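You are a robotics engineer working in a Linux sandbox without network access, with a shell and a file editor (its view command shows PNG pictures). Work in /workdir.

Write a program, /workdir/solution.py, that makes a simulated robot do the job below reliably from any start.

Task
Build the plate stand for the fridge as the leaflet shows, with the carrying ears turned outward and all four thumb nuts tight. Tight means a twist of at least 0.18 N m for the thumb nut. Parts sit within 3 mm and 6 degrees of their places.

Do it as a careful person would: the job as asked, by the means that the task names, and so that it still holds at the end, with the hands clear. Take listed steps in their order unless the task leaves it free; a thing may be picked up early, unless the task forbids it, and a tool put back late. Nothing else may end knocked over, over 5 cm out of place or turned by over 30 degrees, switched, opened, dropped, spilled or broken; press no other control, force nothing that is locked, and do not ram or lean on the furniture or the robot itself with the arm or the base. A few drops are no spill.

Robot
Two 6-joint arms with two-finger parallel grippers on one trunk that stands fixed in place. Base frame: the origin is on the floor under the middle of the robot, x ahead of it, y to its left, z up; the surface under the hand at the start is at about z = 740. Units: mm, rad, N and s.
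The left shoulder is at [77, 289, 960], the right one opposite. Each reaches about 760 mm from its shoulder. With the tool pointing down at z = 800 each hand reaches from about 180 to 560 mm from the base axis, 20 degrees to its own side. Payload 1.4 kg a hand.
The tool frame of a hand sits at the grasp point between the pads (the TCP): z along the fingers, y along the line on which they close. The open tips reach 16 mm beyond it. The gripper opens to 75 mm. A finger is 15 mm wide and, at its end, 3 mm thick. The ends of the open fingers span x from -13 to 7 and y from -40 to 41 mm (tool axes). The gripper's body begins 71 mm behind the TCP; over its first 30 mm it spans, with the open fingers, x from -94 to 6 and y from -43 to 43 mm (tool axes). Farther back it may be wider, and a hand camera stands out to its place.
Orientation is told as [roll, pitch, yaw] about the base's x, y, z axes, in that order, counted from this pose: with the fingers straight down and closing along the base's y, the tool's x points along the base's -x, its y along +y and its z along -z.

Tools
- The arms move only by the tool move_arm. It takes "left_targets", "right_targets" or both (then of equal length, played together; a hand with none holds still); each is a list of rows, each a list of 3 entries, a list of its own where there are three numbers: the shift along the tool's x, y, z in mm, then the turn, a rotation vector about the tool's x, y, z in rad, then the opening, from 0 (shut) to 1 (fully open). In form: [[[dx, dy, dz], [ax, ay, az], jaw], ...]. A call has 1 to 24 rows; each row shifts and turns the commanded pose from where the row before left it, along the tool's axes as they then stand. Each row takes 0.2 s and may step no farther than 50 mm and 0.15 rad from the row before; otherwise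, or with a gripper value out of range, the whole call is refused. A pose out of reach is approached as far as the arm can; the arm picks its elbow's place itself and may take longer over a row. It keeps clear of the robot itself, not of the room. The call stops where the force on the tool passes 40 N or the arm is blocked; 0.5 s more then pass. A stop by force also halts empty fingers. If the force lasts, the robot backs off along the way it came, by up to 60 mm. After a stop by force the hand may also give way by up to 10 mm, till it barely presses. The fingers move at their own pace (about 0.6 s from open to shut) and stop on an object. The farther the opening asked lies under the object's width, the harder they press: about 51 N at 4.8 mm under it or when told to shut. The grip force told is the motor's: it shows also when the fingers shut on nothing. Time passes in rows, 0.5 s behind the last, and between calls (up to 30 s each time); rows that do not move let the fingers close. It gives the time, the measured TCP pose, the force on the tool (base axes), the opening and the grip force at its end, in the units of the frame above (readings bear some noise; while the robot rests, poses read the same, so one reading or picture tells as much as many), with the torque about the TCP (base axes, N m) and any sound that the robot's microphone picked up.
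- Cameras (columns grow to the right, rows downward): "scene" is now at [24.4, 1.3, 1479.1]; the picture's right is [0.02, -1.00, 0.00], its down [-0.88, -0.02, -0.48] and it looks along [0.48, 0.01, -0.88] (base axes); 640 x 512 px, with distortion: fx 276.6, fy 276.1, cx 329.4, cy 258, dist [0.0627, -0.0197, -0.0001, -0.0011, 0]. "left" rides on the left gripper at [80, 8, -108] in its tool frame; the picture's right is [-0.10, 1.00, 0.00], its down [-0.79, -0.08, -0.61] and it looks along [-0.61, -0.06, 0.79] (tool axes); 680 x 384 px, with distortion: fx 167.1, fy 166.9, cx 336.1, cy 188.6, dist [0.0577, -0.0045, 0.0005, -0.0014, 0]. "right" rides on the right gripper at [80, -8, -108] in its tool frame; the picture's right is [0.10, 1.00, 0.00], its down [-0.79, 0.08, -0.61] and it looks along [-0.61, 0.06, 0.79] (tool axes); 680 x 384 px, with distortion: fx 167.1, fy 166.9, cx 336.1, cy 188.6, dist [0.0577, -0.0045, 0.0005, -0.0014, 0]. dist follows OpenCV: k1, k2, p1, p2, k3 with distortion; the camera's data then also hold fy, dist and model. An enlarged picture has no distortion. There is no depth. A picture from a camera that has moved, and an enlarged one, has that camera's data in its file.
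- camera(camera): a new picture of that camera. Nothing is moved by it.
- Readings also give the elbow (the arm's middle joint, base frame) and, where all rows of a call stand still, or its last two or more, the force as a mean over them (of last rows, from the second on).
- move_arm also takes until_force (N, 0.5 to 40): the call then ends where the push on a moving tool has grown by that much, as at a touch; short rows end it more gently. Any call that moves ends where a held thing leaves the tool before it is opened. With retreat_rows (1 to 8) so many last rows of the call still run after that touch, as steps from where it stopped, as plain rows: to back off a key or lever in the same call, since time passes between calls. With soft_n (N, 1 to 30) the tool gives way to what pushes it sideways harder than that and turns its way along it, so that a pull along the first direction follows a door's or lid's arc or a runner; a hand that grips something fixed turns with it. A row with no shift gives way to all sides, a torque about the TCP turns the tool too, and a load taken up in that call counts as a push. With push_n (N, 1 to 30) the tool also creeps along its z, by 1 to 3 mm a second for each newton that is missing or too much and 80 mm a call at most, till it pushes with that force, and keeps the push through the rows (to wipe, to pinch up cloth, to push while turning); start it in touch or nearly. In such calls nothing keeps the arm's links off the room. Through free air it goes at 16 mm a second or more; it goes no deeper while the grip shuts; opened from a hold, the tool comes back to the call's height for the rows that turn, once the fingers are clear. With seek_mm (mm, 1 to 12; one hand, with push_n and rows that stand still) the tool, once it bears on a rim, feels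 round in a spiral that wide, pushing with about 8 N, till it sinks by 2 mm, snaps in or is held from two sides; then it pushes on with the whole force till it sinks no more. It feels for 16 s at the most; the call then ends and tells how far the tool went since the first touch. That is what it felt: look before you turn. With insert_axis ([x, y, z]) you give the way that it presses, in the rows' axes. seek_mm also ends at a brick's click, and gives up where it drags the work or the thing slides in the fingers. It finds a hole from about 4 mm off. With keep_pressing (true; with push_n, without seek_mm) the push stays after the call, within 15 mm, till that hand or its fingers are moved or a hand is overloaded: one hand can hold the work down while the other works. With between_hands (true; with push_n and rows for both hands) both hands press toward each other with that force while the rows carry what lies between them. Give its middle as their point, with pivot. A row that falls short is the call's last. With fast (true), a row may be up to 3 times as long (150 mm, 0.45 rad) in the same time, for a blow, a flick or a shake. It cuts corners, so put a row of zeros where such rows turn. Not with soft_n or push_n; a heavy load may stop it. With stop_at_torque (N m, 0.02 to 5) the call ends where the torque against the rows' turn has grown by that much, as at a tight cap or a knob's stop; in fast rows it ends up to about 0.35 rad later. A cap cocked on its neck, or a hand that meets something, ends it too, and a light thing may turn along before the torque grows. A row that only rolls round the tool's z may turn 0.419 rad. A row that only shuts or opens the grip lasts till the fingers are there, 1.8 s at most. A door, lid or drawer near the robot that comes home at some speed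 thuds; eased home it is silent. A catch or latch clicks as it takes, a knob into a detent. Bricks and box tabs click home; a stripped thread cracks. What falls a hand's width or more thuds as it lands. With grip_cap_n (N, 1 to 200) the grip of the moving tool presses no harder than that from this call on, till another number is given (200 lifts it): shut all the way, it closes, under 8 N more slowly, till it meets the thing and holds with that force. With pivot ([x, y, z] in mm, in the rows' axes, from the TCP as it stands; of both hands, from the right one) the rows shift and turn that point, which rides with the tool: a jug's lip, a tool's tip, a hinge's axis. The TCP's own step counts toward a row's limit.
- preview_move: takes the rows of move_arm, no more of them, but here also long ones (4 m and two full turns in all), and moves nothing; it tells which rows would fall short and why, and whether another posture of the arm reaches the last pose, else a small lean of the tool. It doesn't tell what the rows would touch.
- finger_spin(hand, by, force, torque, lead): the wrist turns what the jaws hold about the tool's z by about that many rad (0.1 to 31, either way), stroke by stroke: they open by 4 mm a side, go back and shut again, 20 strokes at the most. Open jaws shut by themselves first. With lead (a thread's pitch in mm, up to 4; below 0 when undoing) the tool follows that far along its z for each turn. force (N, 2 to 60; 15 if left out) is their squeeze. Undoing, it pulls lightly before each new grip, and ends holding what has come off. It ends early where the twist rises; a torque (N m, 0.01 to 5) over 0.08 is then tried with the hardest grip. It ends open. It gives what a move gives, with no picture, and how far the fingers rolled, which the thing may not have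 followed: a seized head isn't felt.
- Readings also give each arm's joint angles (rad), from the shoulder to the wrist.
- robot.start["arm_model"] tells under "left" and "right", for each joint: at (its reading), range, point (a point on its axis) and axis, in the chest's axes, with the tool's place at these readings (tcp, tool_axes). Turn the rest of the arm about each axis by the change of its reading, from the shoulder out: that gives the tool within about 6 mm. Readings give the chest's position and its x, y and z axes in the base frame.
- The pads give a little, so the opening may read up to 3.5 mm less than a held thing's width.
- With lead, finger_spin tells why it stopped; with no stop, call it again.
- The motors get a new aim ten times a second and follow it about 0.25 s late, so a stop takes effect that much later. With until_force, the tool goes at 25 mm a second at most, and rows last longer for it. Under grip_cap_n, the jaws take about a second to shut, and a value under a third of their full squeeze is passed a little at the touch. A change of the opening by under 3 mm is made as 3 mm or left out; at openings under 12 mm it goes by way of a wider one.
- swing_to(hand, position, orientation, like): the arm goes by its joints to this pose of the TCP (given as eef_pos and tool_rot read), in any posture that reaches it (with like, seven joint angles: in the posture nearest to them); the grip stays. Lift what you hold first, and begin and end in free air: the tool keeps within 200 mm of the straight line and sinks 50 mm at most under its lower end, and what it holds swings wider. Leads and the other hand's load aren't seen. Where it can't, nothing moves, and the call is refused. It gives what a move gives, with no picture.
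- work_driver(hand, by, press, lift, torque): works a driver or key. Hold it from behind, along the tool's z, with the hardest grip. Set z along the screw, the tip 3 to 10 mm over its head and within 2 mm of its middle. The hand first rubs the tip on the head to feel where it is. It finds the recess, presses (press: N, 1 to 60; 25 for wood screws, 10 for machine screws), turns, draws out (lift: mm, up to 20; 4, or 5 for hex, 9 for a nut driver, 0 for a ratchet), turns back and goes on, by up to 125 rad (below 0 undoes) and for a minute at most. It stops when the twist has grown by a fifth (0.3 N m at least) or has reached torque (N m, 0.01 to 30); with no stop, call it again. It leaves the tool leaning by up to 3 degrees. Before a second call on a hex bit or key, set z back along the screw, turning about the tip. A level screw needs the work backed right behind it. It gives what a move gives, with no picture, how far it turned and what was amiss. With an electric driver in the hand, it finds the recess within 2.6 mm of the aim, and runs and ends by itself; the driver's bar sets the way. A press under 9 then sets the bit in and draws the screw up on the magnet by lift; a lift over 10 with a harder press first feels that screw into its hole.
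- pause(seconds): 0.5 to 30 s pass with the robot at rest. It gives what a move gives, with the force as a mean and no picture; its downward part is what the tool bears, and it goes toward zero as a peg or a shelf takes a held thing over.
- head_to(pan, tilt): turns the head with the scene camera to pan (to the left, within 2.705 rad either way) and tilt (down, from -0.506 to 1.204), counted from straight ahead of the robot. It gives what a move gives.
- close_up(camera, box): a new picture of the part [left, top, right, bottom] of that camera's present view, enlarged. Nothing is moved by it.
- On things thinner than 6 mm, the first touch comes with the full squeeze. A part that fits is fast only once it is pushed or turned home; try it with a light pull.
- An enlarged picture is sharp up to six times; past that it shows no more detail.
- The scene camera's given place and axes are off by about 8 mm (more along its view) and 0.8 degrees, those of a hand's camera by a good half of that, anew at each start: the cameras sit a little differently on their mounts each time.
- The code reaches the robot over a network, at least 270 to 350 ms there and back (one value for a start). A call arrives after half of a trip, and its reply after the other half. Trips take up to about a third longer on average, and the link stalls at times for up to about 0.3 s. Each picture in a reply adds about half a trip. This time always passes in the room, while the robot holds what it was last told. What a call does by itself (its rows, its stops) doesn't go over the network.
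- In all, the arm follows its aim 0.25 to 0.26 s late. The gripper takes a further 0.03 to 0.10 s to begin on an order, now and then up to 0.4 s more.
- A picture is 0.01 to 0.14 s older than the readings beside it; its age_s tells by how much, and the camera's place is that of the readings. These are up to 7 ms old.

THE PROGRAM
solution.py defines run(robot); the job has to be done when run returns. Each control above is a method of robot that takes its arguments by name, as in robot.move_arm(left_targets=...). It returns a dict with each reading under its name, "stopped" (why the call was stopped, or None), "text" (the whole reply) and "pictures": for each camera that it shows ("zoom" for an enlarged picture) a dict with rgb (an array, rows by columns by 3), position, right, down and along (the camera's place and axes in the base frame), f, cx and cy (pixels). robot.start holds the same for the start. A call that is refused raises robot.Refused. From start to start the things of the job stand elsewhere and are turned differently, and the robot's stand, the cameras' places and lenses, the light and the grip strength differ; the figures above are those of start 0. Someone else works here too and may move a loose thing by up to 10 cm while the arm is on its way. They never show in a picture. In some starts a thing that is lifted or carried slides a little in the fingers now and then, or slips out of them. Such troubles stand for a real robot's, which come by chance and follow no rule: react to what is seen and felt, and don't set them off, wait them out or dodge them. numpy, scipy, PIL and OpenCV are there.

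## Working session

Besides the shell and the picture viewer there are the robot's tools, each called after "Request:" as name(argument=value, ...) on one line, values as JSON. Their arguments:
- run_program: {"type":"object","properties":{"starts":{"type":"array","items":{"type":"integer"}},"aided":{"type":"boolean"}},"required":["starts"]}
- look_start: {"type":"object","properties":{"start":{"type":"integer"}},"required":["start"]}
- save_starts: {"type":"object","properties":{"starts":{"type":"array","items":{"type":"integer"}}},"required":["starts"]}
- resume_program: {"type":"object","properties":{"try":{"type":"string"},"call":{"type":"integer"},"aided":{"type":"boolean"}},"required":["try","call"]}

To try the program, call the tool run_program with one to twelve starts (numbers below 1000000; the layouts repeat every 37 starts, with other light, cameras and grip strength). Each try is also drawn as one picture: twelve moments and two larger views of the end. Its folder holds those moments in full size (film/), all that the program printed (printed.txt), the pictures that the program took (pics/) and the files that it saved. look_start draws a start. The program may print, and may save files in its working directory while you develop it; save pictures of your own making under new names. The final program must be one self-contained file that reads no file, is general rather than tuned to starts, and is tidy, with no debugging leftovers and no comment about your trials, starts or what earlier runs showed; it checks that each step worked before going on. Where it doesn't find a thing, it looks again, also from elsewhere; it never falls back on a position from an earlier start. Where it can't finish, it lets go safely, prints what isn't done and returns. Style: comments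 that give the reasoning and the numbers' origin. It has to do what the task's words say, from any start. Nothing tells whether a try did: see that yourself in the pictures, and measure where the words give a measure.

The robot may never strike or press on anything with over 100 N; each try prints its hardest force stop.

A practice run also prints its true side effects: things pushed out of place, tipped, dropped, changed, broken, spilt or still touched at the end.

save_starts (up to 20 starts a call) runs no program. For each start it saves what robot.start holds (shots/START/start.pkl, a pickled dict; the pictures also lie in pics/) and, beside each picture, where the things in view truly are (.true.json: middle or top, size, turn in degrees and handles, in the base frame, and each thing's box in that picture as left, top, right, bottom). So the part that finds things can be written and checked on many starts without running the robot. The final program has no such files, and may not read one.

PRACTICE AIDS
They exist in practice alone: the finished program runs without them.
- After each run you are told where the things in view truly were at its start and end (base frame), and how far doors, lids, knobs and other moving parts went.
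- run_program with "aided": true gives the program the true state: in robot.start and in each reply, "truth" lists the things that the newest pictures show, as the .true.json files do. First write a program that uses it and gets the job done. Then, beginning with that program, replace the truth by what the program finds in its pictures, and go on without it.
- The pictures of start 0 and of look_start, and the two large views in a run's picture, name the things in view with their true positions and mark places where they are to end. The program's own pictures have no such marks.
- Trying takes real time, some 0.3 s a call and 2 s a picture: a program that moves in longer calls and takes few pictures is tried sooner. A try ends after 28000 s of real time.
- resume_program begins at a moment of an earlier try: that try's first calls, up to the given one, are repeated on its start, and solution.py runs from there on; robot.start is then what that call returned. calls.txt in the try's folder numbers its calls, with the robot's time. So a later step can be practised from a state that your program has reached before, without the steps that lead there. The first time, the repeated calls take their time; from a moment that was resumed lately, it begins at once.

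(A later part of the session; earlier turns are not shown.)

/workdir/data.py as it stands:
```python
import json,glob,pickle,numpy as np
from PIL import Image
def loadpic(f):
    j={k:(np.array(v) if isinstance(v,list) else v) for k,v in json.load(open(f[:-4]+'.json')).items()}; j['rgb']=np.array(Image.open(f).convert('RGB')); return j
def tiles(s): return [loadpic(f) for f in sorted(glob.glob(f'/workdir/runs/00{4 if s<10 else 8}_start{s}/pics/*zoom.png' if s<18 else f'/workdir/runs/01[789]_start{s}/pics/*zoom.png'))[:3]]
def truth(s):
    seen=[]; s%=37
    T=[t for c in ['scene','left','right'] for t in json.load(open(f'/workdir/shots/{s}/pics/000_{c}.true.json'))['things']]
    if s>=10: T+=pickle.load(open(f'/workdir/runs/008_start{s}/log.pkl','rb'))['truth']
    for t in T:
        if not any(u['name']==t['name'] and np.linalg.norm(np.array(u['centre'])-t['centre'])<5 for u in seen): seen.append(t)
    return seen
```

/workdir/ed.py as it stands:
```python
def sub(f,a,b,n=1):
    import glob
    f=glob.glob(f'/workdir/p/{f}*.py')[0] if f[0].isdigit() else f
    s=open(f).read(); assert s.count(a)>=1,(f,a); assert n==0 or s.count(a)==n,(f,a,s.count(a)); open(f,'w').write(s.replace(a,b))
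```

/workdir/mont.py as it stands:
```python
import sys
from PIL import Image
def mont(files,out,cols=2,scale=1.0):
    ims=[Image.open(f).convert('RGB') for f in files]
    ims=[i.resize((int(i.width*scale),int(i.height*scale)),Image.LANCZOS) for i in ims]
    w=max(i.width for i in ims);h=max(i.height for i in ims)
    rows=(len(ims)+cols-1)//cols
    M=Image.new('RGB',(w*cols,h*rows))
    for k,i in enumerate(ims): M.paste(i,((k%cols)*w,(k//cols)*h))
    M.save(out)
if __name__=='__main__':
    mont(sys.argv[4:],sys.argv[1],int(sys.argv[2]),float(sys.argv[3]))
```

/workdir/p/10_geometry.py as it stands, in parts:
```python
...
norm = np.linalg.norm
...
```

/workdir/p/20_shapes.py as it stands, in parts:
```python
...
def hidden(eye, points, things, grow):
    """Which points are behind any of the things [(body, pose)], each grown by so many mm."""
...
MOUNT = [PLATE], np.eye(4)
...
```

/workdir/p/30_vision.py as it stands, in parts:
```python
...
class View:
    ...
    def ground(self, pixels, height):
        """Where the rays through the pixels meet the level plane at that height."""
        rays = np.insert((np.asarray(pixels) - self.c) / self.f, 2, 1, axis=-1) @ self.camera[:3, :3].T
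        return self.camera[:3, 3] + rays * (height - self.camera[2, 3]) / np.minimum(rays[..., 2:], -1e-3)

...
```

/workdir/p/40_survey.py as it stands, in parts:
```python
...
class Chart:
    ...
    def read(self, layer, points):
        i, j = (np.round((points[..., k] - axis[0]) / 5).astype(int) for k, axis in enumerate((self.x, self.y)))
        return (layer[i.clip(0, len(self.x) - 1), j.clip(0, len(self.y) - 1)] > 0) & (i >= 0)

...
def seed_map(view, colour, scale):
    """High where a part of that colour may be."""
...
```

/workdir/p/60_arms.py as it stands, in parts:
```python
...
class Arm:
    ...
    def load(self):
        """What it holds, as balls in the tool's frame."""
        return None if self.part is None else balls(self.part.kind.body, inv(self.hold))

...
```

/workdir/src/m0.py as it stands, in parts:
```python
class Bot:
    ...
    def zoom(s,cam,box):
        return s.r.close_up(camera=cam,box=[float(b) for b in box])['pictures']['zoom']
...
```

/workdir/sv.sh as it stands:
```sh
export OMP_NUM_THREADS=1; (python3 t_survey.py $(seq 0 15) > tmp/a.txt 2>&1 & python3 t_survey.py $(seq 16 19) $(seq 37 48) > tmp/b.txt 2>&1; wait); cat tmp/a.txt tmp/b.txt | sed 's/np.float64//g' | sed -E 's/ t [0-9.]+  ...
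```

```bash
cd /workdir; cat dev.py; cat devrun.py; cat t_flow.py; ls runs/027_start63 runs/027_start63/pics runs/027_start63/st; cat runs/027_start63/log.txt | cut -c1-400
```

```text
import glob,time,pickle,sys,re
for _f in sorted(glob.glob('/workdir/p/[1-9]*.py')): exec(compile(open(_f).read(),_f,'exec'))
from data import *
np.set_printoptions(precision=2,suppress=True,linewidth=170)
def draw(v,things,im=None,col=(0,255,0),others=(),k=1):
    if im is None: im=cv2.resize(v.rgb,None,fx=k,fy=k,interpolation=cv2.INTER_CUBIC)[...,::-1].copy()
    for u in v.outline(things,others,gap=3)[1]: cv2.circle(im,tuple(np.round((u+.5)*k-.5).astype(int)),0 if k==1 else 1,col,-1)
    return im
def grid(ims,cols,f,scale=1):
    h=max(i.shape[0] for i in ims);w=max(i.shape[1] for i in ims); M=np.zeros((h*((len(ims)+cols-1)//cols),w*cols,3),np.uint8)
    for n,i in enumerate(ims): M[n//cols*h:n//cols*h+i.shape[0],n%cols*w:n%cols*w+i.shape[1]]=i
    cv2.imwrite(f,M if scale==1 else cv2.resize(M,None,fx=scale,fy=scale,interpolation=cv2.INTER_AREA))
def frames(run,pat):
    """(call, picture file, line) for logged lines"""
    calls=[l.split() for l in open(f'runs/{run}/calls.txt')]; shots=[int(c[0]) for c in calls if c[-1]=='close_up']
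    files=dict(zip(shots,sorted(glob.glob(f'runs/{run}/pics/*zoom.png'))))
    for l in open(f'runs/{run}/log.txt'):
        m=re.match(r'\[(\d+) t\d+\]\s*'+pat,l)
        if m: yield int(m[1]),files[int(m[1])],l
KINDS={k.name:k for k in [STAND,*KIT]}
class U(pickle.Unpickler):
    def persistent_load(s,i): return None if i=='robot' else globals()[i[6:]] if i.startswith('class ') else KINDS[i]
    def find_class(s,m,n): return globals()[n] if 'run_path' in m else super().find_class(m,n)
def loadjob(f): return U(open(f,'rb')).load()
def dumped(run,*names):
    files=sorted(glob.glob(f'runs/{run}/pics/*zoom.png')); f=open(f'runs/{run}/frames.pkl','rb')
    while True:
        try: d=pickle.load(f)
        except EOFError: return
        if d['name'] in names: d['file']=files[d['pic']-1]; d['things']=[(KINDS[k],X) for k,X in d['things']]; yield d
import json
def loadpic(f):
    d=json.load(open(f[:-4]+'.json')); d['rgb']=cv2.imread(f)[...,::-1].copy(); return d
def viewof(d,white=np.zeros(3),screens=()): return View(loadpic(d['file']),d['camera'],white,screens)


# ======================= development wrapper
import os, re, pickle, time, traceback, glob
np.set_printoptions(precision=2, suppress=True, linewidth=200)
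LOG = open("log.txt", "a", buffering=1)
FRAMES = open("frames.pkl", "ab")
os.makedirs("ov", exist_ok=True); os.makedirs("st", exist_ok=True)
DEV = dict(calls=0, pics=0, view=None, t=0, truth=[], depth=0, fits=[])
def log(*a): print(f"[{DEV['calls']} t{DEV['t']:.0f}]" + " " * DEV["depth"], *a, file=LOG)
class Spy:
    def __init__(s, r): s.r = r; s.start = r.start; s.Refused = r.Refused
    def __getattr__(s, n):
        def f(**k):
            DEV["calls"] += 1
            if DEV["calls"] > DEV.get("cap", 1200): raise RuntimeError("cap")
            try: r = getattr(s.r, n)(**k)
            except s.Refused as e: log("REFUSED", n, e); raise
            DEV["t"] = r.get("time", DEV["t"])
            if r.get("truth"): DEV["truth"] = r["truth"]
            DEV["text"] = r.get("text", "")
            if n == "close_up": DEV["pics"] += 1
            if r.get("stopped") or n in ("finger_spin",) or re.search("sound|hear|thud|crack|click", r.get("text", "")) or "seek_mm" in k: log("TEXT", n, re.sub(r"(left|right)_(joint|elbow|tool_rot).*\n|chest.*\n|head pan.*", "", r["text"]).replace("\n", " | ")[:900])
            return r
        return f
_vi = View.__init__
def _view_init(s, *a, **k): _vi(s, *a, **k); DEV["view"] = s; DEV["fits"] = []
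View.__init__ = _view_init
_vf = View.fit
def _view_fit(s, *a, **k): f = _vf(s, *a, **k); DEV["fits"].append(f.good); return f
View.fit = _view_fit
def overlay(name, things, others=(), **more):
    v = DEV["view"]; bodies = {id(k.body): k.name for k in [STAND, *KIT]}
    pickle.dump(dict(name=name, call=DEV["calls"], pic=DEV["pics"], camera=v.camera, screens=[X for _, X in v.screens], truth=DEV["truth"], things=[(bodies[id(b)], X) for b, X in things], **more), FRAMES); FRAMES.flush()
    v = DEV["view"]; im = v.rgb[..., ::-1].copy()
    for t in things:
        for u in v.outline([t], [o for o in [*things, *others] if o is not t], gap=4)[1]: cv2.circle(im, tuple(np.round(u).astype(int)), 0, (0, 0, 255), -1)
    cv2.imwrite(f"ov/{DEV['calls']:04d}_{name}.jpg", im, [1, 92])
TN = {"base": "plate stand base", "ring": "plate ring", "bar": "plate bar", "ear": "carrying ear"}
def vs_truth(kind, X):
    c = put(X, (0, 0, 96)) if kind is STAND else kind.centre(X)
    T = [t for t in DEV["truth"] if t["name"] == TN.get(kind.name, kind.name)]
    if not T: return ""
    t = min(T, key=lambda t: norm(c - t["centre"]))
    return f"err {c - t['centre']} tilt {t.get('tilt')} dyaw {(np.degrees(yaw_of(X)) - t['yaw'] + 45) % 90 - 45:.1f}"
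def true_miss(kind, stand, X):
    """estimated minus true place of a part relative to the stand"""
    out = []
    for name, c in ((TN.get(kind.name, kind.name), kind.centre(stand @ X)), (TN["base"], put(stand, (0, 0, 96)))):
        T = [t for t in DEV["truth"] if t["name"] == name]
        if not T: return ""
        t = min(T, key=lambda t: norm(c - t["centre"])); out.append((c - t["centre"], t))
    return f"BIAS {stand[:3, :3].T @ (out[0][0] - out[1][0])} truetilt {out[0][1].get('tilt')}"
def wrap(cls, name, after=None, before=None):
    f = getattr(cls, name)
    def g(s, *a, **k):
        if before: before(s, *a, **k)
        DEV["depth"] += 1
        try: r = f(s, *a, **k)
        except SETBACKS as e:
            if not hasattr(e, "told"):
                if not isinstance(e, Trouble): log("TROUBLE ARITH", traceback.format_exc())
                e.told = 1; log("TROUBLE in", name, e, np.array(DEV["fits"][-6:]))
                if name.startswith("see"): overlay("bad_" + name, [])
            raise
        finally: DEV["depth"] -= 1
        if after:
            try: after(s, r, *a, **k)
            except Exception: log("devfail", traceback.format_exc())
        return r
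    setattr(cls, name, g)
def x6(T): x = untwist(T); return np.r_[x[:3], np.degrees(x[3:])]
def force(arm): return np.array(arm.rig.state[arm.side + "_contact_force"])
def a_stand(s, r, arm, view=None, also=()):
    log("stand", arm.side, np.array(DEV["fits"][-3:]), "local", x6(inv(s.cal.stand()) @ r), vs_truth(STAND, r))
    overlay("stand", [(b, r @ Y) for b, Y in s.group] + s.in_hand(arm))
    if arm.part:
        X = inv(r) @ arm.pose @ inv(arm.hold); h = put(X, arm.part.kind.holes)
        rods = np.array(RODS + [(0, 0)]); log("  holes off", np.array([p[:2] - rods[norm(rods - p[:2], axis=1).argmin()] for p in h]).ravel(), "z", h[:, 2], "tilt %.1f" % np.degrees(min(tilt_of(X), np.pi - tilt_of(X))), true_miss(arm.part.kind, r, X))
wrap(Job, "see_stand", a_stand)
def a_hold(s, r, arm):
    log("hold", arm.side, "%.1f good %.2f n %d" % (arm.opening, r.good, r.count), "vs grip", x6(inv(arm.grip.held) @ arm.hold), vs_truth(arm.part.kind, arm.pose @ inv(arm.hold))); overlay("hold", s.in_hand(arm), tool=arm.pose, prior=DEV["prior"], opening=arm.opening)
wrap(Job, "see_hold", a_hold, lambda s, arm: DEV.update(prior=arm.hold))
def b_part(s, arm, part): DEV["was"] = part.centre
def a_part(s, r, arm, part):
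    log("part", part.kind.name, part.centre, "moved", part.centre - DEV["was"], "tilt %.0f" % np.degrees(tilt_of(part.X)), "%.2f" % max(DEV["fits"][-4:]), vs_truth(part.kind, part.X)); overlay("part", s.loose())
wrap(Job, "see_part", a_part, b_part)
def a_survey(s, r, *a):
    log("survey", s.cal.stand()[:2, 3], "%.0f" % np.degrees(yaw_of(s.cal.stand())), vs_truth(STAND, s.cal.stand()), [(p.kind.name[:2], *map(int, p.centre), int(np.degrees(tilt_of(p.X))), round(p.good, 2)) for p in s.parts]); overlay("survey", s.stand_things() + s.loose())
wrap(Job, "survey", a_survey)
def a_closer(s, r, kind, target): log("CLOSER", target, [(p.kind.name[:2], *map(int, p.centre), int(np.degrees(tilt_of(p.X))), round(p.good, 2)) for p in s.parts if p.close]); overlay("closer", s.stand_things() + s.loose())
wrap(Job, "look_closer", a_closer)
def a_feel(s, r, arm, X, radius): log("feel", radius, "off", (put(arm.pose @ inv(arm.hold), arm.part.kind.holes) - put(X, arm.part.kind.holes)).ravel(), "F", force(arm))
wrap(Job, "feel_down", a_feel)
def _view_fit2(s, *a, **k): f = _view_fit(s, *a, **k); DEV["fit"] = f; return f
View.fit = _view_fit2
def a_seated(s, r, arm, kind, Y):
    f = DEV["fit"]; log("SEATED" if r is not None else "SEATED NOT", kind.name, "good %.2f n %d" % (f.good, f.count), x6(inv(s.cal.stand() @ Y) @ f.X), vs_truth(kind, s.cal.stand() @ Y)); overlay("seated", s.stand_things() + [(kind.body, f.X)])
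wrap(Job, "see_seat", a_seated)
wrap(Job, "straight", lambda s, r, arm, T, *a, **k: log("straight", T[:3, 3], "off", (arm.pose - T)[:3, 3], "%.1f deg" % np.degrees(angle_between(T, arm.pose)), "F", force(arm)))
wrap(Job, "travel", lambda s, r, arm, T, *a, **k: log("travel", arm.side, T[:3, 3], "off", (arm.pose - T)[:3, 3]))
wrap(Job, "calibrate", lambda s, r, arm: log("cal", arm.side, (s.cal.x[Calibration.ARM[arm.side]:][:18].reshape(3, 6) * [1, 1, 1, 57, 57, 57]).ravel()))
for n in ("carry_stand", "seat", "put_down", "set_aside", "screw", "let_go", "recover", "hunt", "hand_over", "lower"):
    if hasattr(Job, n): wrap(Job, n, None, lambda s, *a, n=n, **k: log(n.upper()))
wrap(Job, "pick", lambda s, r, arm, *a: log("picked pitch %.0f" % np.degrees(tilt_of(arm.hold @ DOWN))), lambda s, arm, part, *a: log("PICK", arm.side, part.kind.name, part.centre))
wrap(Arm, "has_strayed", lambda s, r: r and log("TEXT STRAYED", s.side, (s.aim - s.read - s.sag) * 1000, s.read, re.sub(r"(left|right)_(joint|elbow|tool_rot|wrist|opening|gripper).*\n|chest.*\n|head pan.*", "", DEV["text"]).replace("\n", " | ")[:500]))
def a_nut(s, r, arm, X): log("nut", "%.2f" % max(DEV["fits"])); overlay("nut", [(NUT.body, r)])
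wrap(Job, "see_nut", a_nut)
wrap(Job, "tighten", lambda s, r, arm, X, *a: log("TEXT TIGHTEN most %.2f at %.2f" % r, put(inv(s.cal.stand()), X[:3, 3])))
wrap(Job, "turn_nut", lambda s, r, arm, X, at, start, end, sq: log("turn %.2f-%.2f" % (start, end), sq, "z %.1f" % (X[2, 3] - TABLE), "tq %.2f" % arm.torque, force(arm), arm.opening))
wrap(Job, "give_up", None, lambda s, e: log("TROUBLE GIVE UP", e))
for n in ("survey", "choose", "make_available", "bring_stand_near", "screw_anew", "begin"): wrap(Job, n)
KINDS = {k.name: k for k in [STAND, *KIT]}
class P(pickle.Pickler):
    def persistent_id(s, o):
        if isinstance(o, Kind): return o.name
        if isinstance(o, Spy): return "robot"
        if isinstance(o, type) and o.__name__ in globals() and o.__module__ == Job.__module__: return "class " + o.__name__
def save_state(s, *a, **k):
    log("STATE saved; cpu %.0f" % time.process_time()); P(open(f"st/{DEV['calls']}.pkl", "wb")).dump(s)
wrap(Job, "advance", None, save_state)
RESUME = None
def run(robot):
    spy = Spy(robot)
    if "experiment" in globals(): experiment(int(os.getcwd().split("start")[-1]))
    try:
        if RESUME:
            class U(pickle.Unpickler):
                def persistent_load(s, i): return spy if i == "robot" else globals()[i[6:]] if i.startswith("class ") else KINDS[i]
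            job = U(open(RESUME, "rb")).load(); DEV["calls"] = int(os.path.basename(RESUME)[:-4]); job.assemble()
        else:
            Job(spy).build()
    except Exception:
        log(traceback.format_exc()); print(traceback.format_exc()[-600:])
    log("END cpu %.0f" % time.process_time(), DEV["pics"], "pics")
# the planner alone, with an ideal robot and ideal eyes
exec(open('/workdir/t_plan.py').read().split("if __name__")[0])
class IdealRig(Rig):
    def __init__(s):
        st=pickle.load(open('shots/0/start.pkl','rb')); s.state=dict(st); s.lenses=st['pictures']; s.rows=0
        s.cal=Calibration({side: inv(read_pose(st, side)) @ frame_of(st['pictures'][side]) for side in SIDES}, None)
        s.arms=[Arm(s,side) for side in SIDES]
    def setq(s,arm,q):
        T=forward(arm.sign,q); s.state[arm.side+'_eef_pos']=T[:3,3]; s.state[arm.side+'_tool_rot']=Rotation.from_matrix((T@DOWN)[:3,:3]).as_euler('xyz'); s.state[arm.side+'_joint angles']=np.insert(q,2,0); arm.aim=q
    def follow(s,paths,free=0,**k):
        for arm,p in paths.items():
            assert np.isfinite(p).all(); s.setq(arm,p[-1]); s.rows+=len(p)+5
    def get_in_step(s,arm): pass
    def look(s,*a): pass
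    def set_jaws(s,o,*a):
        for arm,v in o.items(): arm.jaw=v; s.state[arm.side+'_opening']=max(v,8)
    def call(s,*a,**k): return {'text':'twist'}
def find_in_air(view,kind,X,others):
    f=Fit(X); f.good=1; return f
class IdealJob(Job):
    def __init__(s,n):
        s.rig=IdealRig(); s.cal,s.arms=s.rig.cal,s.rig.arms; B,s.parts,s.chart=load(n); s.cal.move_stand(B); s.seated=[]; s.ghosts=[]; s.homes={}; s.started=None; s.failed=[]; s.surveyed=True; s.searched=[]; s.txt=''
    def survey(s):
        s.surveyed=True
        for a in s.arms: s.park(a)
    def see_stand(s,arm,view=None,also=()): return s.cal.stand()
    def height_in_stand(s,*a,**k): return 0
    def look_closer(s,k,t): s.txt+=' look'
    def hunt(s,k): return False
    def tighten(s,arm,X,at,start): s.txt+="[%.1f]"%start; return 1,at
    def see_nut(s,arm,X): return s.cal.stand()@shift(*s.started[:3,3])@inv(shift(*put(inv(s.cal.stand()),X[:3,3])))@inv(s.cal.stand())@X
    def hand_over(s,*a): s.txt+=' HO'; super().hand_over(*a); arm=s.rig.other(a[0]); s.txt+='(%d,%d,%d)'%tuple(arm.pose[:3,3])
    def see_part(s,*a): pass
    def see_hold(s,*a): pass
    def check_hold(s,*a): pass
    def calibrate(s,arm): s.txt+=' vp%d'%len(viewpoints(s.room(),arm,put(s.cal.stand(),(0,0,80)),340)[0])
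    def pick(s,arm,part,onward):
        X=part.X; super().pick(arm,part,onward); s.txt+=' %s%s%d'%(part.kind.name[:2],arm.side[0].upper(),np.degrees(tilt_of(arm.hold@DOWN)))+('l' if angle_between(arm.grip.pose,arm.grip.held)>.01 else '')+('x%d'%put(arm.hold,(0,0,9))[0] if part.kind is BAR else '')
    def put_down(s,*a): super().put_down(*a); s.txt+='>(%d,%d,%d)'%tuple(s.parts[-1].X[:3,3])
    def seat(s,arm,plan): super().seat(arm,plan); s.txt+='v%d'%plan['drop'] if plan['drop'] else ''
for n in map(int,sys.argv[1:]):
    j=IdealJob(n); t0=time.time(); j.begin()
    for a in j.arms: j.calibrate(a)
    for kind,places in STEPS:
        places=list(places)
        for _ in range(12):
            places=j.open_places(kind,places)
            if not places: break
            try: j.advance(kind,places)
            except Trouble as t:
                j.txt+=f' !!{t} {[(p.centre.round(),int(np.degrees(tilt_of(p.X)))) for p in j.parts if p.kind is kind]}'.replace('array',''); j.seated+=[(kind,Y) for Y in places]; j.parts=[p for p in j.parts if p.kind is not kind or kind is BAR]
                for a in j.arms: a.part=None; a.jaw=30; j.rig.setq(a,a.solve(park_pose(a)))
                break
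    print(n,'t%d rows%d'%(time.time()-t0,j.rig.rows),j.txt,flush=True)
runs/027_start63:
calls.txt
film
film.png
frames.pkl
log.txt
ov
pics
printed.txt
solution.py
st

runs/027_start63/pics:
000_left.json
000_left.png
000_right.json
000_right.png
000_scene.json
000_scene.png
008_zoom.json
008_zoom.png
009_zoom.json
009_zoom.png
010_zoom.json
010_zoom.png

runs/027_start63/st:
[8 t12]  survey [458.63  74.47] 101  [('ri', 359, -228, 754, 0, 0.95), ('sh', 636, -289, 769, 1, 0.96), ('sh', 650, -222, 769, 1, 0.96), ('sh', 534, -103, 777, 1, 0.95), ('sh', 721, -240, 769, 3, 0.88), ('ba', 383, 391, 761, 0, 0.98), ('ba', 490, 390, 761, 0, 0.98), ('ba', 436, 390, 761, 0, 0.95), ('ba', 609, 421, 746, 0, 0.88), ('lo', 535, -210, 786, 1, 0.95), ('lo', 535, -264, 786, 1, 0.94), ('l
[8 t12] END cpu 19 3 pics
```

```bash
cd /workdir; cat >> data.py <<'E'
_tiles,_truth=tiles,truth
def tiles(s):
    if s<20 or s>36: return _tiles(s)
    d=f'024_start{s}' if s<24 else f'026_start{s}' if s<26 else f'027_start{s+37}'
    return [loadpic(f) for f in sorted(glob.glob(f'/workdir/runs/{d}/pics/*zoom.png'))[:3]]
def truth(s):
    if s<20 or s>36: return _truth(s)
    seen=[]
    for t in [t for c in ['scene','left','right'] for t in json.load(open(f'/workdir/shots/{s+37}/pics/000_{c}.true.json'))['things']]:
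        if not any(u['name']==t['name'] and np.linalg.norm(np.array(u['centre'])-t['centre'])<5 for u in seen): seen.append(t)
    return seen
E
export OMP_NUM_THREADS=1; (python3 t_survey.py $(seq 20 28) > tmp/a.txt 2>&1 & python3 t_survey.py $(seq 29 36) > tmp/b.txt 2>&1; wait); cat tmp/a.txt tmp/b.txt | sed 's/np.float64//g' | sed -E 's/ t [0-9.]+ [0-9.]+//; s/ +/ /g'
```

```text
20 7s [ 710. -155.] min [0.92, 0.95, 0.89, 0.92, 0.7, 0.4]
 !! short | 0.96 T1 0,-1,0 | 0.96 T1 0,-1,0 | 0.95 T0 0,-0,-0
 !! thumb | 0.86 T39 @595,-401 | 0.40 T54 @345,-208
21 8s [ 608. -195.] min [0.86, 0.93, 0.78, 0.94, 0.69, 0.69]
 !! bar | 0.98 T0 2,-0,-0 | 0.98 T0 2,-0,-0 | 0.78 T1 -0,-1,1
22 10s [ 598. -135.] min [0.88, 0.9, 0.75, 0.69, 0.68, 0.4]
 thumb | 0.92 T8 @222,-111 | 0.82 T8 @303,-91 | 0.71 T3 @382,-288 | 0.40 T90 @381,-46
23 8s [ 575. -180.] min [0.9, 0.91, 0.91, 0.81, 0.62, 0.81]
24 9s [ 635. -305.] min [0.86, 0.96, 0.8, 0.78, 0.7, 0.74]
 long | 0.94 T1 -0,-1,-0 | 0.92 T1 -0,-1,-0 | 0.88 T1 -1,-1,-0 | 0.78 T90 @144,-498
25 10s [ 696. -135.] min [0.87, 0.81, 0.73, 0.87, 0.67, 0.59]
 !! short | 0.95 T1 2,-1,0 | 0.85 T93 -6,2,10 | 0.81 T1 3,0,0
 thumb | 0.71 T55 @458,520 | 0.69 T6 @488,-335 | 0.69 T6 @346,-145 | 0.59 T16 @464,-273
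26 9s [ 606. -165.] min [0.95, 0.88, 0.88, 0.94, 0.72, 0.66]
27 8s [ 596. -215.] min [0.83, 0.93, 0.66, 0.7, 0.69, 0.4]
 long | 0.89 T1 0,-0,-0 | 0.82 T1 0,-0,-0 | 0.71 T90 @145,-497 | 0.70 T1 0,-0,-0
 !! thumb | 0.40 T31 @344,-364
28 10s [ 655. -145.] min [0.93, 0.95, 0.95, 0.92, 0.75, 0.69]
 bar | 0.98 T0 -1,-0,-0 | 0.98 T0 -1,-0,-0 | 0.98 T0 -1,-0,-0 | 0.95 T3 -12,-10,12
29 6s [ 606. -165.] min [0.88, 0.96, 0.82, 0.94, 0.55, 0.81]
 ear | 0.64 T2 -0,2,5 | 0.55 T4 3,5,2
 !! thumb | 0.96 T2 @258,-129 | 0.88 T6 @343,-238 | 0.81 T4 @257,-343
30 8s [694. -80.] min [0.94, 0.93, 0.89, 0.85, 0.7, 0.73]
31 5s [ 623. -150.] min [0.86, 0.95, 0.88, 0.72, 0.74, 0.75]
 ear | 0.84 T163 2,-1,-10 | 0.74 T8 -1,-1,0
 long | 0.91 T1 1,-1,-0 | 0.91 T1 0,-1,-0 | 0.83 T1 0,-1,-0 | 0.72 T90 @145,-499
32 7s [ 682. -165.] min [0.82, 0.93, 0.79, 0.7, 0.63, 0.44]
 thumb | 0.88 T2 @386,-177 | 0.65 T4 @472,-198 | 0.63 T59 @354,-394 | 0.44 T18 @306,-154
33 9s [643. -70.] min [0.9, 0.84, 0.58, 0.76, 0.69, 0.52]
 bar | 0.97 T0 2,-1,0 | 0.97 T1 2,0,0 | 0.80 T1 2,-6,1 | 0.58 T3 8,2,-8
 thumb | 0.76 T1 @487,-291 | 0.75 T25 @310,-108 | 0.73 T1 @387,-294 | 0.52 T29 @447,-159
34 6s [ 650. -220.] min [0.86, 0.93, 0.82, 0.86, 0.7, 0.67]
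35 6s [ 703. -140.] min [0.82, 0.89, 0.77, 0.68, 0.61, 0.6]
36 9s [ 642. -210.] min [0.83, 0.85, 0.74, 0.76, 0.65, 0.61]
 long | 0.92 T91 @141,-496 | 0.79 T1 -3,-2,-0 | 0.76 T1 -2,-1,-0 | 0.76 T1 -3,-2,-0
```

```bash
cd /workdir; python3 mont.py tmp/m.png 2 0.62 tmp/sv36.png tmp/sv31.png tmp/sv29.png tmp/sv28.png; python3 -c "
import cv2; print(cv2.imread('tmp/m.png').shape)"; (export OMP_NUM_THREADS=1; python3 t_flow.py 25 26 27 28 29 30 > tmp/fa.txt 2>&1 &  python3 t_flow.py 31 32 33 34 35 36 > tmp/fb.txt 2>&1 &) 
```

```text
(634, 1820, 3)
```

View /workdir/tmp/m.png

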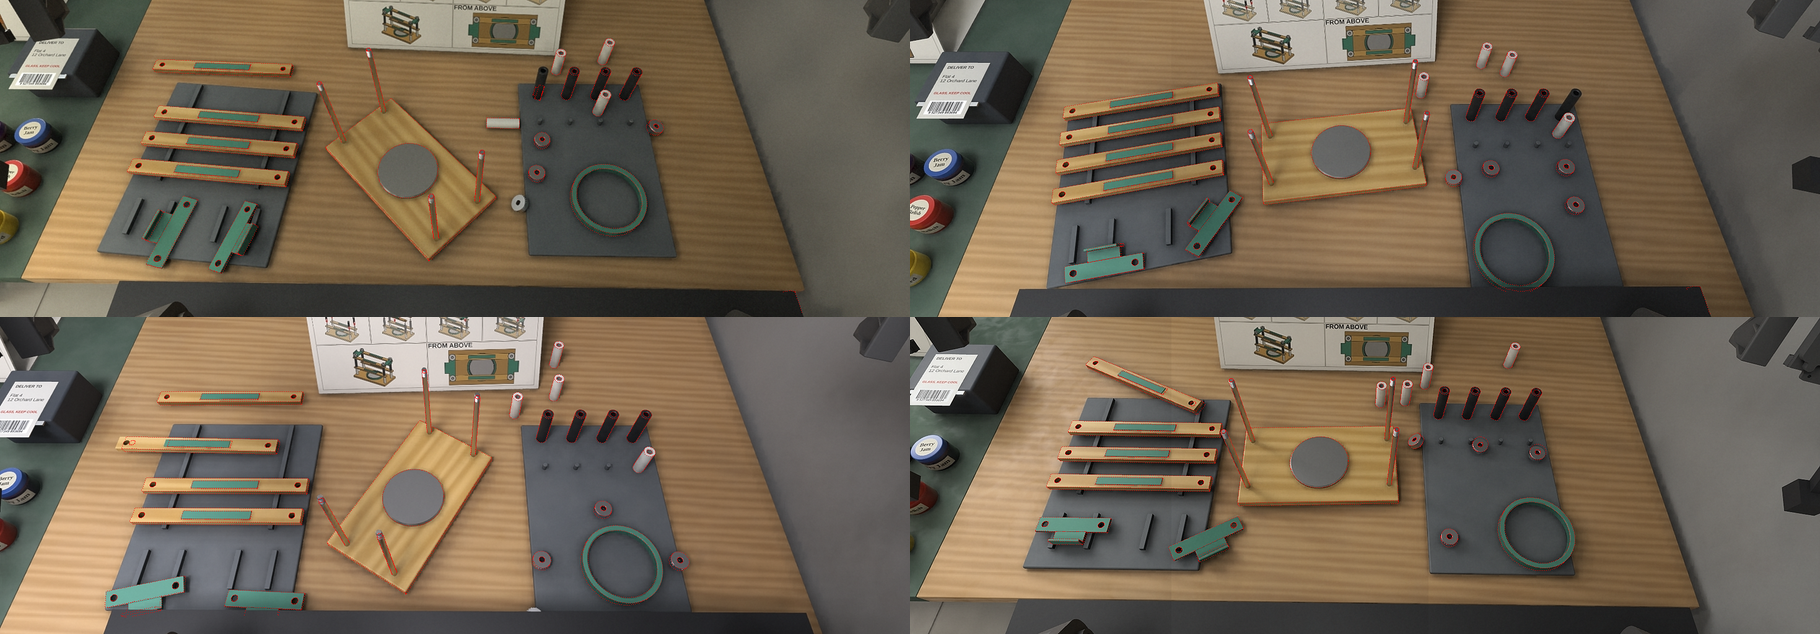

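```bash
cd /workdir; cat p/40_survey.py; grep -n "PLATE\|MOUNT" p/[1-9]*.py | grep -v "^p/80\|^p/40"
```

```text
# ------------------------------------------------------------------------------------ survey

MAT = 8.0  # thickness of the kit's mats, and again the height of the rails on them
CARD, LEAN = 330.0, 0.15  # the leaflet's height at most, and how much it leans back at least
LEVEL = (20, 20, 10, 0.03, 0.03, 0.1)  # how far off the stand may seem to a camera that is a little off


def lying(kind, height, rocking):
    """How far a resting part may be from its guess: `height` mm up or down, its ends `rocking` mm more."""
    return 15, 15, height, rocking / kind.size, rocking / kind.size, 0.1


class Part:
    def __init__(self, kind, X, good=1.0, close=False):
        self.kind, self.X, self.good = kind, X, good
        self.close = close  # whether X comes from a hand's camera

    @property
    def centre(self):
        return self.kind.centre(self.X)

    @property
    def thing(self):
        return self.kind.body, self.X

    def is_near(self, other):
        return self.kind is other.kind and norm(self.centre - other.centre) < 17


def morph(layer, operation, rows, columns):
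    return cv2.morphologyEx(layer, operation, np.ones((rows, columns)))


def blobs(layer, rows, columns, least):
    """The groups of more than `least` cells, largest first, where gaps of so many cells don't part a group."""
    _, labels, stats, _ = cv2.connectedComponentsWithStats(morph(layer, cv2.MORPH_CLOSE, rows, columns))
    return [cv2.findNonZero(layer * (labels == k)) for k in 1 + np.argsort(-stats[1:, 4]) if stats[k, 4] > least]


class Chart:
    """The table from above in 5 mm cells: its extent, the mats on it, and where the leaflet stands."""

    def __init__(self, view, things):
        self.x, self.y = np.arange(150, 900, 5.0), np.arange(-800, 850, 5.0)
        grid = np.dstack(np.meshgrid(self.x, self.y, indexing="ij"))
        bare = np.uint8(~np.any([view.silhouette(body, X) for body, X in things], axis=0))

        def layer(image, height):
            u = view.pixels(np.insert(grid, 2, height, axis=2))
            return np.uint8(view.read(image, u) * view.inside(u) > 0.5)

        wood = morph(layer(view.colours["wood"], TABLE), cv2.MORPH_OPEN, 3, 3)
        # The table is 1.2 m wide; what else is orange stands beside it.
        deep = wood.sum(0) > 25
        middle = self.y[np.convolve(deep, np.ones(240), "same").argmax()]
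        self.sides = self.y[deep & (abs(self.y - middle) < 630)][[0, -1]]
        self.table = np.uint8(np.outer((self.x >= self.x[wood.sum(1) > 40][0]) & (self.x < 800),
                                       (self.y >= self.sides[0]) & (self.y <= self.sides[1])))
        inner = morph(self.table, cv2.MORPH_ERODE, 1, 9)
        # The leaflet is the one large white thing; the near edge of its outline is where it stands.
        white = layer(view.colours["white"] * bare, TABLE) & inner & (self.x > 500)[:, None]
        self.leaflet = None
        for cells in blobs(morph(white, cv2.MORPH_OPEN, 2, 7), 5, 15, 400)[:1]:
            card = cv2.fillConvexPoly(np.zeros_like(white), cv2.convexHull(cells), 1)
            near = np.where(card.any(0), self.x[card.argmax(0)], np.inf)
            foot = np.flatnonzero(near < np.median(near[np.isfinite(near)]) + 45)
            line = cv2.fitLine(np.float32(np.column_stack([self.y[foot], near[foot]])), cv2.DIST_FAIR, 3, 0.01, 0.01)[:, 0]
            self.leaflet = np.array([(line[3] + (y - line[2]) * line[1] / line[0], y) for y in self.y[foot[[0, -1]]]])
            self.table &= 1 - morph(card, cv2.MORPH_DILATE, 3, 7)
        # The mats are the large blue-grey rectangles; parts on them cut them into strips.
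        grey = layer(view.colours["grey"] * bare, TABLE + MAT) & self.table & inner
        self.mats = np.zeros_like(grey)
        for cells in blobs(morph(grey, cv2.MORPH_OPEN, 2, 7), 19, 7, 500):
            cv2.fillConvexPoly(self.mats, np.int32(np.round(cv2.boxPoints(cv2.minAreaRect(cells)))), 1)
        # Edges on the mats that are none of the things are rails and pegs.
        edges = np.float32(morph(bare, cv2.MORPH_ERODE, 9, 9) & (norm(np.dstack(view.slopes), axis=2) > 3 * view.noise))
        self.clutter = layer(2.5 * cv2.GaussianBlur(edges, (0, 0), 2), TABLE + 2 * MAT) & morph(self.mats, cv2.MORPH_ERODE, 5, 5)

    def read(self, layer, points):
        i, j = (np.round((points[..., k] - axis[0]) / 5).astype(int) for k, axis in enumerate((self.x, self.y)))
        return (layer[i.clip(0, len(self.x) - 1), j.clip(0, len(self.y) - 1)] > 0) & (i >= 0)

    def height(self, points):
        return TABLE + MAT * self.read(self.mats, points)


def floor_under(chart, kind, X, stand):
    """The height on which a part's lowest point probably lies."""
    x, y, _ = put(inv(stand), kind.centre(X))
    if abs(x) < 135 and abs(y) < 75:
        return TABLE + (BOSS_TOP if np.hypot(x, y) < 50 else BOARD_TOP)
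    core = balls(kind.body, X)
    on_mat = chart.read(chart.mats, core[core[:, 2] - core[:, 3] < kind.bottom(X) + 5]).mean()
    # Bars and ears are laid out on rails, though an ear may have slipped off them.
    return TABLE + ramp(on_mat, 0.1, 0.6) * MAT * {BAR: 2, EAR: 1.6}.get(kind, 1)


def seed_map(view, colour, scale):
    """High where a part of that colour may be."""
    if colour != "steel":
        return view.colours[colour].copy()
    # A steel nut differs little from the mat, but it has edges that run every way.
    gx, gy = ((g / view.noise).clip(-5, 5) for g in view.slopes)
    xx, xy, yy = (cv2.GaussianBlur((a * b).sum(2), (0, 0), 8 * scale) for a, b in ((gx, gx), (gx, gy), (gy, gy)))
    weaker = (xx + yy) / 2 - np.hypot((xx - yy) / 2, xy)
    # Its dark bore is filled in first, and then the thin seams along other things' edges are taken out.
    steel = morph(view.colours["steel"], cv2.MORPH_CLOSE, int(8 * scale), int(8 * scale))
    steel = morph(steel, cv2.MORPH_OPEN, int(10 * scale), int(10 * scale))
    return ramp(np.sqrt(weaker.clip(0)), 1.0, 2.2) * cv2.GaussianBlur(steel, (0, 0), 5 * scale)


def merit(view, kind, fit):
    """How surely a fit is a real part (0 to 1)."""
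    # From close by the outline says nearly all; and in the hand's shadow, white takes on the table's colour.
    benefit = 0.8 * ramp(view.scale(fit.X[:3, 3]), 1.8, 3)
    # An outline that is mostly hidden fits anywhere.
    share = fit.count / max(1, len(view.outline([(kind.body, fit.X)])[0]))
    good = fit.good * max(benefit, ramp(fit.colour, 0.4, 0.8)) * ramp(share, 0.1, 0.6)
    if kind is NUT and good:
        # Gloss on the table and light from pine on the mat look like steel too, but they go on beyond the outline.
        pixel = view.scale(fit.X[:3, 3])
        round_it = view.silhouette(kind.body, fit.X, int(7 * pixel)) & ~view.silhouette(kind.body, fit.X, int(3 * pixel))
        good = min(1.0, 1.15 * good) * ramp(view.colours["steel"][round_it].mean(), 0.55, 0.2)
    return float(good)


# The order of the search, the usual ways to lie first: the colour that gives a part away, over
# what radius it is averaged (mm), its least peak, and the kinds with the rests that may show so.
SEEDS = (("green", 4, 0.5, ((RING, slice(None)), (BAR, slice(30)), (EAR, slice(36)), (EAR, slice(36, None)))),
         ("black", 5, 0.6, ((LONG, slice(1)), (LONG, slice(1, None)))),
         ("white", 4, 0.5, ((SHORT, slice(1)), (SHORT, slice(1, None)))),
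         ("pine", 7, 0.3, ((BAR, slice(30, 60)), (BAR, slice(60, None)))),
         ("steel", 2, 0.3, ((NUT, slice(2)), (NUT, slice(2, None)))))
SURE, SEEN, LIKELY, DOUBTFUL = 0.72, 0.62, 0.5, 0.38  # shares of an outline that lie on edges


def search(view, chart, stand, known, wanted):
    """The loose parts in a view, other than the things already known; `wanted` counts them by kind."""
    ground = view.ground(np.dstack(np.meshgrid(*map(np.arange, view.size))), TABLE)
    # The table goes on under the mounting plate, where the chart doesn't show it.
    open_, near = chart.read(chart.table, np.maximum(ground, (200, -np.inf, 0))), ground[..., 0] < 260
    open_[near] &= (ground[near, 0] > 100) & ~view.hidden(ground[near], [MOUNT], 2)
    scale = view.scale(view.ground(view.size / 2, TABLE))
    margin, known, found = 1 + int(2 * scale), list(known), []
    # A part that has slipped may lie on the board, so of the stand only boss and rods are left out.
    for body, X in known:
        open_ &= ~view.silhouette(body[1:] if body is STAND.body else body, X, margin)
    board = view.silhouette(STAND.body[:1], stand, margin)

    def lacking(kind):
        return sum(p.kind is kind and p.good > SURE for p in found) < wanted.get(kind, 0)

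    for colour, radius, least, kinds in SEEDS:
        rest = seed_map(view, colour, scale) * (open_ & ~(board & (colour == "pine")))
        for _ in range(16):
            _, height, _, seed = cv2.minMaxLoc(cv2.GaussianBlur(rest, (0, 0), radius * scale))
            if height < least or not any(lacking(kind) for kind, _ in kinds):
                break
            best = None
            for kind, which in kinds:
                if lacking(kind) and (best is None or best.good < SURE):
                    guesses = [kind.resting(R, np.zeros(2), TABLE + (BOARD_TOP if board[seed[::-1]] else 6)) for R in kind.rests[which]]
                    guesses = [shift(*view.ground(seed, kind.centre(X)[2])[:2]) @ X for X in guesses]
                    fit = view.match(kind, guesses, 55 if colour == "green" and kind is BAR else kind.size,
                                     lying(kind, kind.size / 16, 2.5), known, seed=seed)
                    good = merit(view, kind, fit)
                    # A disc seen aslant also fits at the mirrored tilt, so a rarer way to lie has to fit clearly better.
                    needed = DOUBTFUL if best is None else best.good + 0.12 * (best.kind is kind)
                    if view.silhouette(kind.body, fit.X, margin)[seed[::-1]] and good > needed:
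                        best = Part(kind, fit.X, good)
            if best and not any(best.is_near(part) and best.good < part.good + 0.1 for part in found):
                # One view can't tell near from high: slide it along the ray onto what it lies on.
                lift = floor_under(chart, best.kind, best.X, stand) - best.kind.bottom(best.X)
                best.X = shift(*(view.ground(view.pixels(best.centre), best.centre[2] + lift) - best.centre)) @ best.X
                best.X = view.fit([(best.kind.body, np.eye(4))], best.X, lying(best.kind, 2, 4),
                                  others=view.overlapping(known, best.centre, best.kind.size), widths=(3, 2, 2)).X
                found = [part for part in found if not best.is_near(part)] + [best]
                if best.good > LIKELY:
                    covered = view.silhouette(*best.thing, margin)
                    open_ &= ~covered
                    rest[covered] = 0
                    known.append(best.thing)
            cv2.circle(rest, seed, int(max(16, 4 * radius) * scale), 0, -1)
    found.sort(key=lambda p: -p.good)
    return [p for kind, count in wanted.items() for p in [p for p in found if p.kind is kind][:count]]


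def find_again(view, part, others, thorough):
    """A part close to where it was seen, and how surely. If thorough, it may also lie in another way."""
    kind, options = part.kind, [[part.X]]
    if thorough:
        options.append([kind.resting(R, part.centre, kind.bottom(part.X)) for R in kind.rests])
    best = part.X, 0.0
    for guesses in options:
        fit = view.match(kind, guesses, 16, lying(kind, 5, 4), others)
        good = merit(view, kind, fit)
        # A bar's outline is much the same either way up, so to be turned over it has to fit clearly better.
        if good > best[1] + 0.15 * (kind is BAR and fit.X[:3, 2] @ part.X[:3, 2] < 0.7):
            best = fit.X, good
        if best[1] > 0.8:
            break
    return best


def find_held(view, kind, tool, hold):
    """A part in the fingers. The pads leave it free to slide along them and to swivel about the closing line."""
    X, pads = tool @ inv(hold), tool @ shift(z=TIP - 7)
    sigma, scale = np.array([4, 0.7, 3, 0.015, 0.06, 0.015]), view.scale(pads[:3, 3])
    starts = [X]
    for pitch in (0, 0.07, -0.07, 0.2, -0.2):
        start = pads @ turn(1, pitch) @ inv(pads) @ X
        step = view.slide([(kind.body, start)], int(9 * scale))[1]
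        starts.append(shift(*view.camera[:3, :2] @ step / scale) @ start)

    def worth(fit):
        # Seen end on, a sleeve's top alone fits at many tilts; but mostly a part stays as it was taken.
        moved = untwist(inv(pads) @ fit.X @ inv(X) @ pads)
        return fit.explained - 5 * np.log1p(np.square(moved / (5, 1, 5, 0.015, 0.015, 0.015))).sum()

    return max((view.fit([(kind.body, np.eye(4))], start, sigma, X, tool, [MOUNT], (12, 9, 6, 4, 3, 2, 2)) for start in starts), key=worth)


def find_in_air(view, kind, X, others):
    """A part that the other hand holds out, near X."""
    scale = view.scale(kind.centre(X))
    step = view.slide([(kind.body, X)], int(min(14 * scale, 100)))[1]
    fits = [view.fit([(kind.body, np.eye(4))], start, (5, 5, 5, 0.04, 0.04, 0.04), X, others=others, widths=(14, 11, 8, 6, 4, 3, 2, 2))
            for start in (X, shift(*view.camera[:3, :2] @ step / scale) @ X)]
    return max(fits, key=lambda fit: fit.explained)


def find_stand(view, seated):
    """The stand, with the parts that are in it, anywhere in a view."""
    scale = view.scale(view.ground(view.size / 2, TABLE))
    peaks = cv2.GaussianBlur(view.colours["pine"], (0, 0), 50 * scale)
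    best = None
    for _ in range(3):
        seed = cv2.minMaxLoc(peaks)[3]
        guesses = [shift(*view.ground(seed, TABLE + BOARD_TOP)[:2], TABLE) @ R for R in STAND.rests]
        if seated:
            guesses += [X @ turn(2, np.pi) for X in guesses]
        fit = view.match(STAND, guesses, 110, LEVEL, extra=seated)
        fit = view.fit([(STAND.body, np.eye(4)), *seated], fit.X, LEVEL, widths=(12, 10, 8, 6, 4, 3, 2, 2))
        if best is None or fit.good > best.good:
            best = fit
        if best.good > SURE:
            break
        cv2.circle(peaks, seed, int(120 * scale), 0, -1)
    return best


p/20_shapes.py:141:PLATE = Box((-300, -420, 800), (158, 420, 852))  # the robot's mounting plate in the base frame, as preview_move tells it
p/20_shapes.py:142:MOUNT = [PLATE], np.eye(4)
p/60_arms.py:218:        return View(picture, self.cal.camera("scene"), self.whites["scene"], [MOUNT, *hands])
p/70_planning.py:57:    edges = T[near, None, :3, 3] * (0, 1, 0) + [(PLATE.hi[0], y, z) for y in range(-144, 145, 12) for z in (PLATE.lo[2], PLATE.hi[2])]
p/70_planning.py:58:    edges = put(inv(T[near]), edges.clip(PLATE.lo, PLATE.hi))
p/70_planning.py:59:    gap[near] = np.minimum(box_gap(PLATE, corners).min(1), hand_gap(edges.reshape(-1, 3), opening).reshape(edges.shape[:2]).min(1))
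p/70_planning.py:66:    share = ((eye[..., 2:] - PLATE.hi[2]) / np.maximum(eye[..., 2:] - point[2], 1)).clip(0)
p/70_planning.py:67:    return box_gap(PLATE, eye + share * (point - eye)) < 10
p/70_planning.py:179:        gap = np.min([(distance - self.small[nearest, 3]).min(-1), self.furniture_gap(centres), box_gap(PLATE, centres) - OWN_GAP], axis=0)
```

```bash
cd /workdir; grep -n "def hidden" -A14 p/20_shapes.py p/30_vision.py | cut -d- -f3- | head -50; python3 - <<'E'
import cv2
a=cv2.imread('tmp/sv36.png'); print(a.shape); b=cv2.imread('tmp/sv31.png')
import numpy as np
cv2.imwrite('tmp/m.png',cv2.resize(np.hstack([a[400:512,1200:1400],b[400:512,1200:1400]]),None,fx=3,fy=3,interpolation=cv2.INTER_CUBIC))
E
```

```text
p/20_shapes.py:116:def hidden(eye, points, things, grow):
    """Which points are behind any of the things [(body, pose)], each grown by so many mm."""
    out = np.zeros(len(points), bool)
    for body, X in things:
        back = inv(X)
        own_eye, own_points = put(back, eye), put(back, points)
        for solid in body:
            out |= solid.hides(own_eye, own_points, grow)
    return out


def balls(body, X):
    """The core of a body at pose X as rows of x, y, z, radius."""
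    return np.vstack([np.column_stack([put(X, s.core), np.full(len(s.core), s.ball)]) for s in body])


p/30_vision.py:132:    def hidden(self, points, things, grow):
        return hidden(self.camera[:3, 3], points, things, grow)

    def overlapping(self, things, point, radius):
        """The things that come within `radius` mm of the line of sight to a point."""
        eye = self.camera[:3, 3]
        return [(body, X) for body, X in things
                if any((norm(np.cross(put(X, s.corners.mean(0)) - eye, unit(point - eye)))
                        < radius + norm(np.ptp(s.corners, axis=0)) / 2) for s in body)]

    def outline(self, things, others=(), gap=5):
        """Visible edge points of things [(body, pose)], `gap` pixels apart: where they are, their
        pixels, and the edge's normals in the picture."""
        points, tangents = [], []
        for body, X in things:
(512, 1469, 3)
```

View /workdir/tmp/m.png

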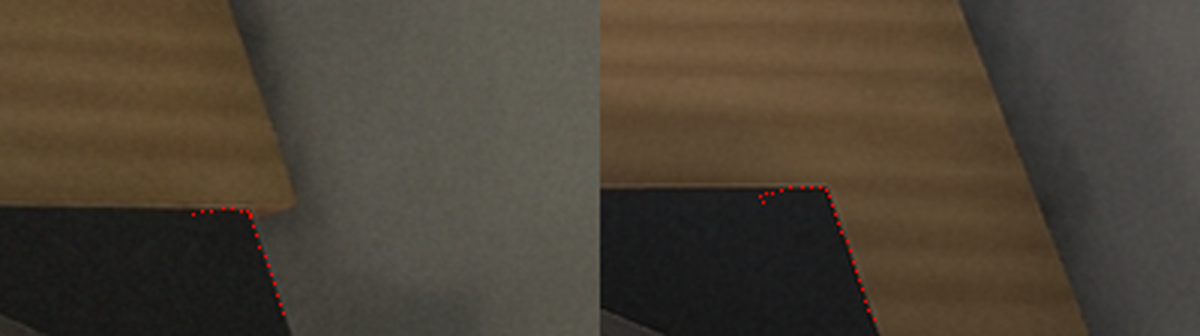

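```bash
cd /workdir; python3 - <<'E'
exec(open('ed.py').read())
sub('40','''    open_[near] &= (ground[near, 0] > 100) & ~view.hidden(ground[near], [MOUNT], 2)
''','''    open_[near] &= (ground[near, 0] > 100) & ~view.hidden(ground[near], [MOUNT], 2)
    plate = near.copy()
    plate[near] = view.hidden(ground[near], [MOUNT], 14)
''')
sub('40','''        rest = seed_map(view, colour, scale) * (open_ & ~(board & (colour == "pine")))
''','''        # The board is of pine itself, and the mounting plate is black.
        rest = seed_map(view, colour, scale) * (open_ & ~(board & (colour == "pine")) & ~(plate & (colour == "black")))
''')
E
export OMP_NUM_THREADS=1; cp tmp/sv31.pkl tmp/sv31.old; python3 t_survey.py 24 27 31 36 | sed 's/np.float64//g' | sed -E 's/ +/ /g'; cat tmp/fa.txt tmp/fb.txt; cat t_25.py
```

```text
24 9s [ 635. -305.] min [0.86, 0.96, 0.8, 0.88, 0.7, 0.74]
27 14s [ 596. -215.] min [0.83, 0.93, 0.66, 0.65, 0.69, 0.4]
 !! thumb | 0.40 T31 @344,-364
31 7s [ 623. -150.] min [0.86, 0.95, 0.88, 0.83, 0.74, 0.75]
 ear | 0.84 T163 2,-1,-10 | 0.74 T8 -1,-1,0
36 13s [ 642. -210.] min [0.83, 0.85, 0.74, 0.76, 0.65, 0.58]
 thumb | 0.78 T8 @459,-351 | 0.76 T7 @431,-150 | 0.69 T3 @367,-135 | 0.58 T88 @314,-98
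from dev import *
for st in (107,177,266):
  j=loadjob(f'runs/026_start25/st/{st}.pkl')
  p=[p for p in j.parts+j.ghosts if p.kind is SHORT and abs(p.centre[0]-655)<10][0]
  print(st,p.centre,p.X[:3,2])
  for name,room in (('full',j.room(without=p)),('empty',Room(j.chart,j.stand_things()))):
    c=takes(room,j.arms[1],p,SHORT.grips).cost; print(name,c[np.isfinite(c)],np.flatnonzero(np.isfinite(c)))
  arm=j.arms[1]; room=Room(j.chart,[])
  X=p.X@SHORT.same
  for g,grip in enumerate(SHORT.grips[:10]):
    T=X@grip.pose; q=arm.solve(T); s=arm.slack(q); c=room.clearance(arm,q,32,dig=9); k=c.argmax()
    print('  g',g,'best gap %.1f'%c[k],'reachable',(s>SLACK).sum(),T[k,:3,2],'lift ok',arm.slack(arm.solve(shift(z=LIFT)@T[k])))
```

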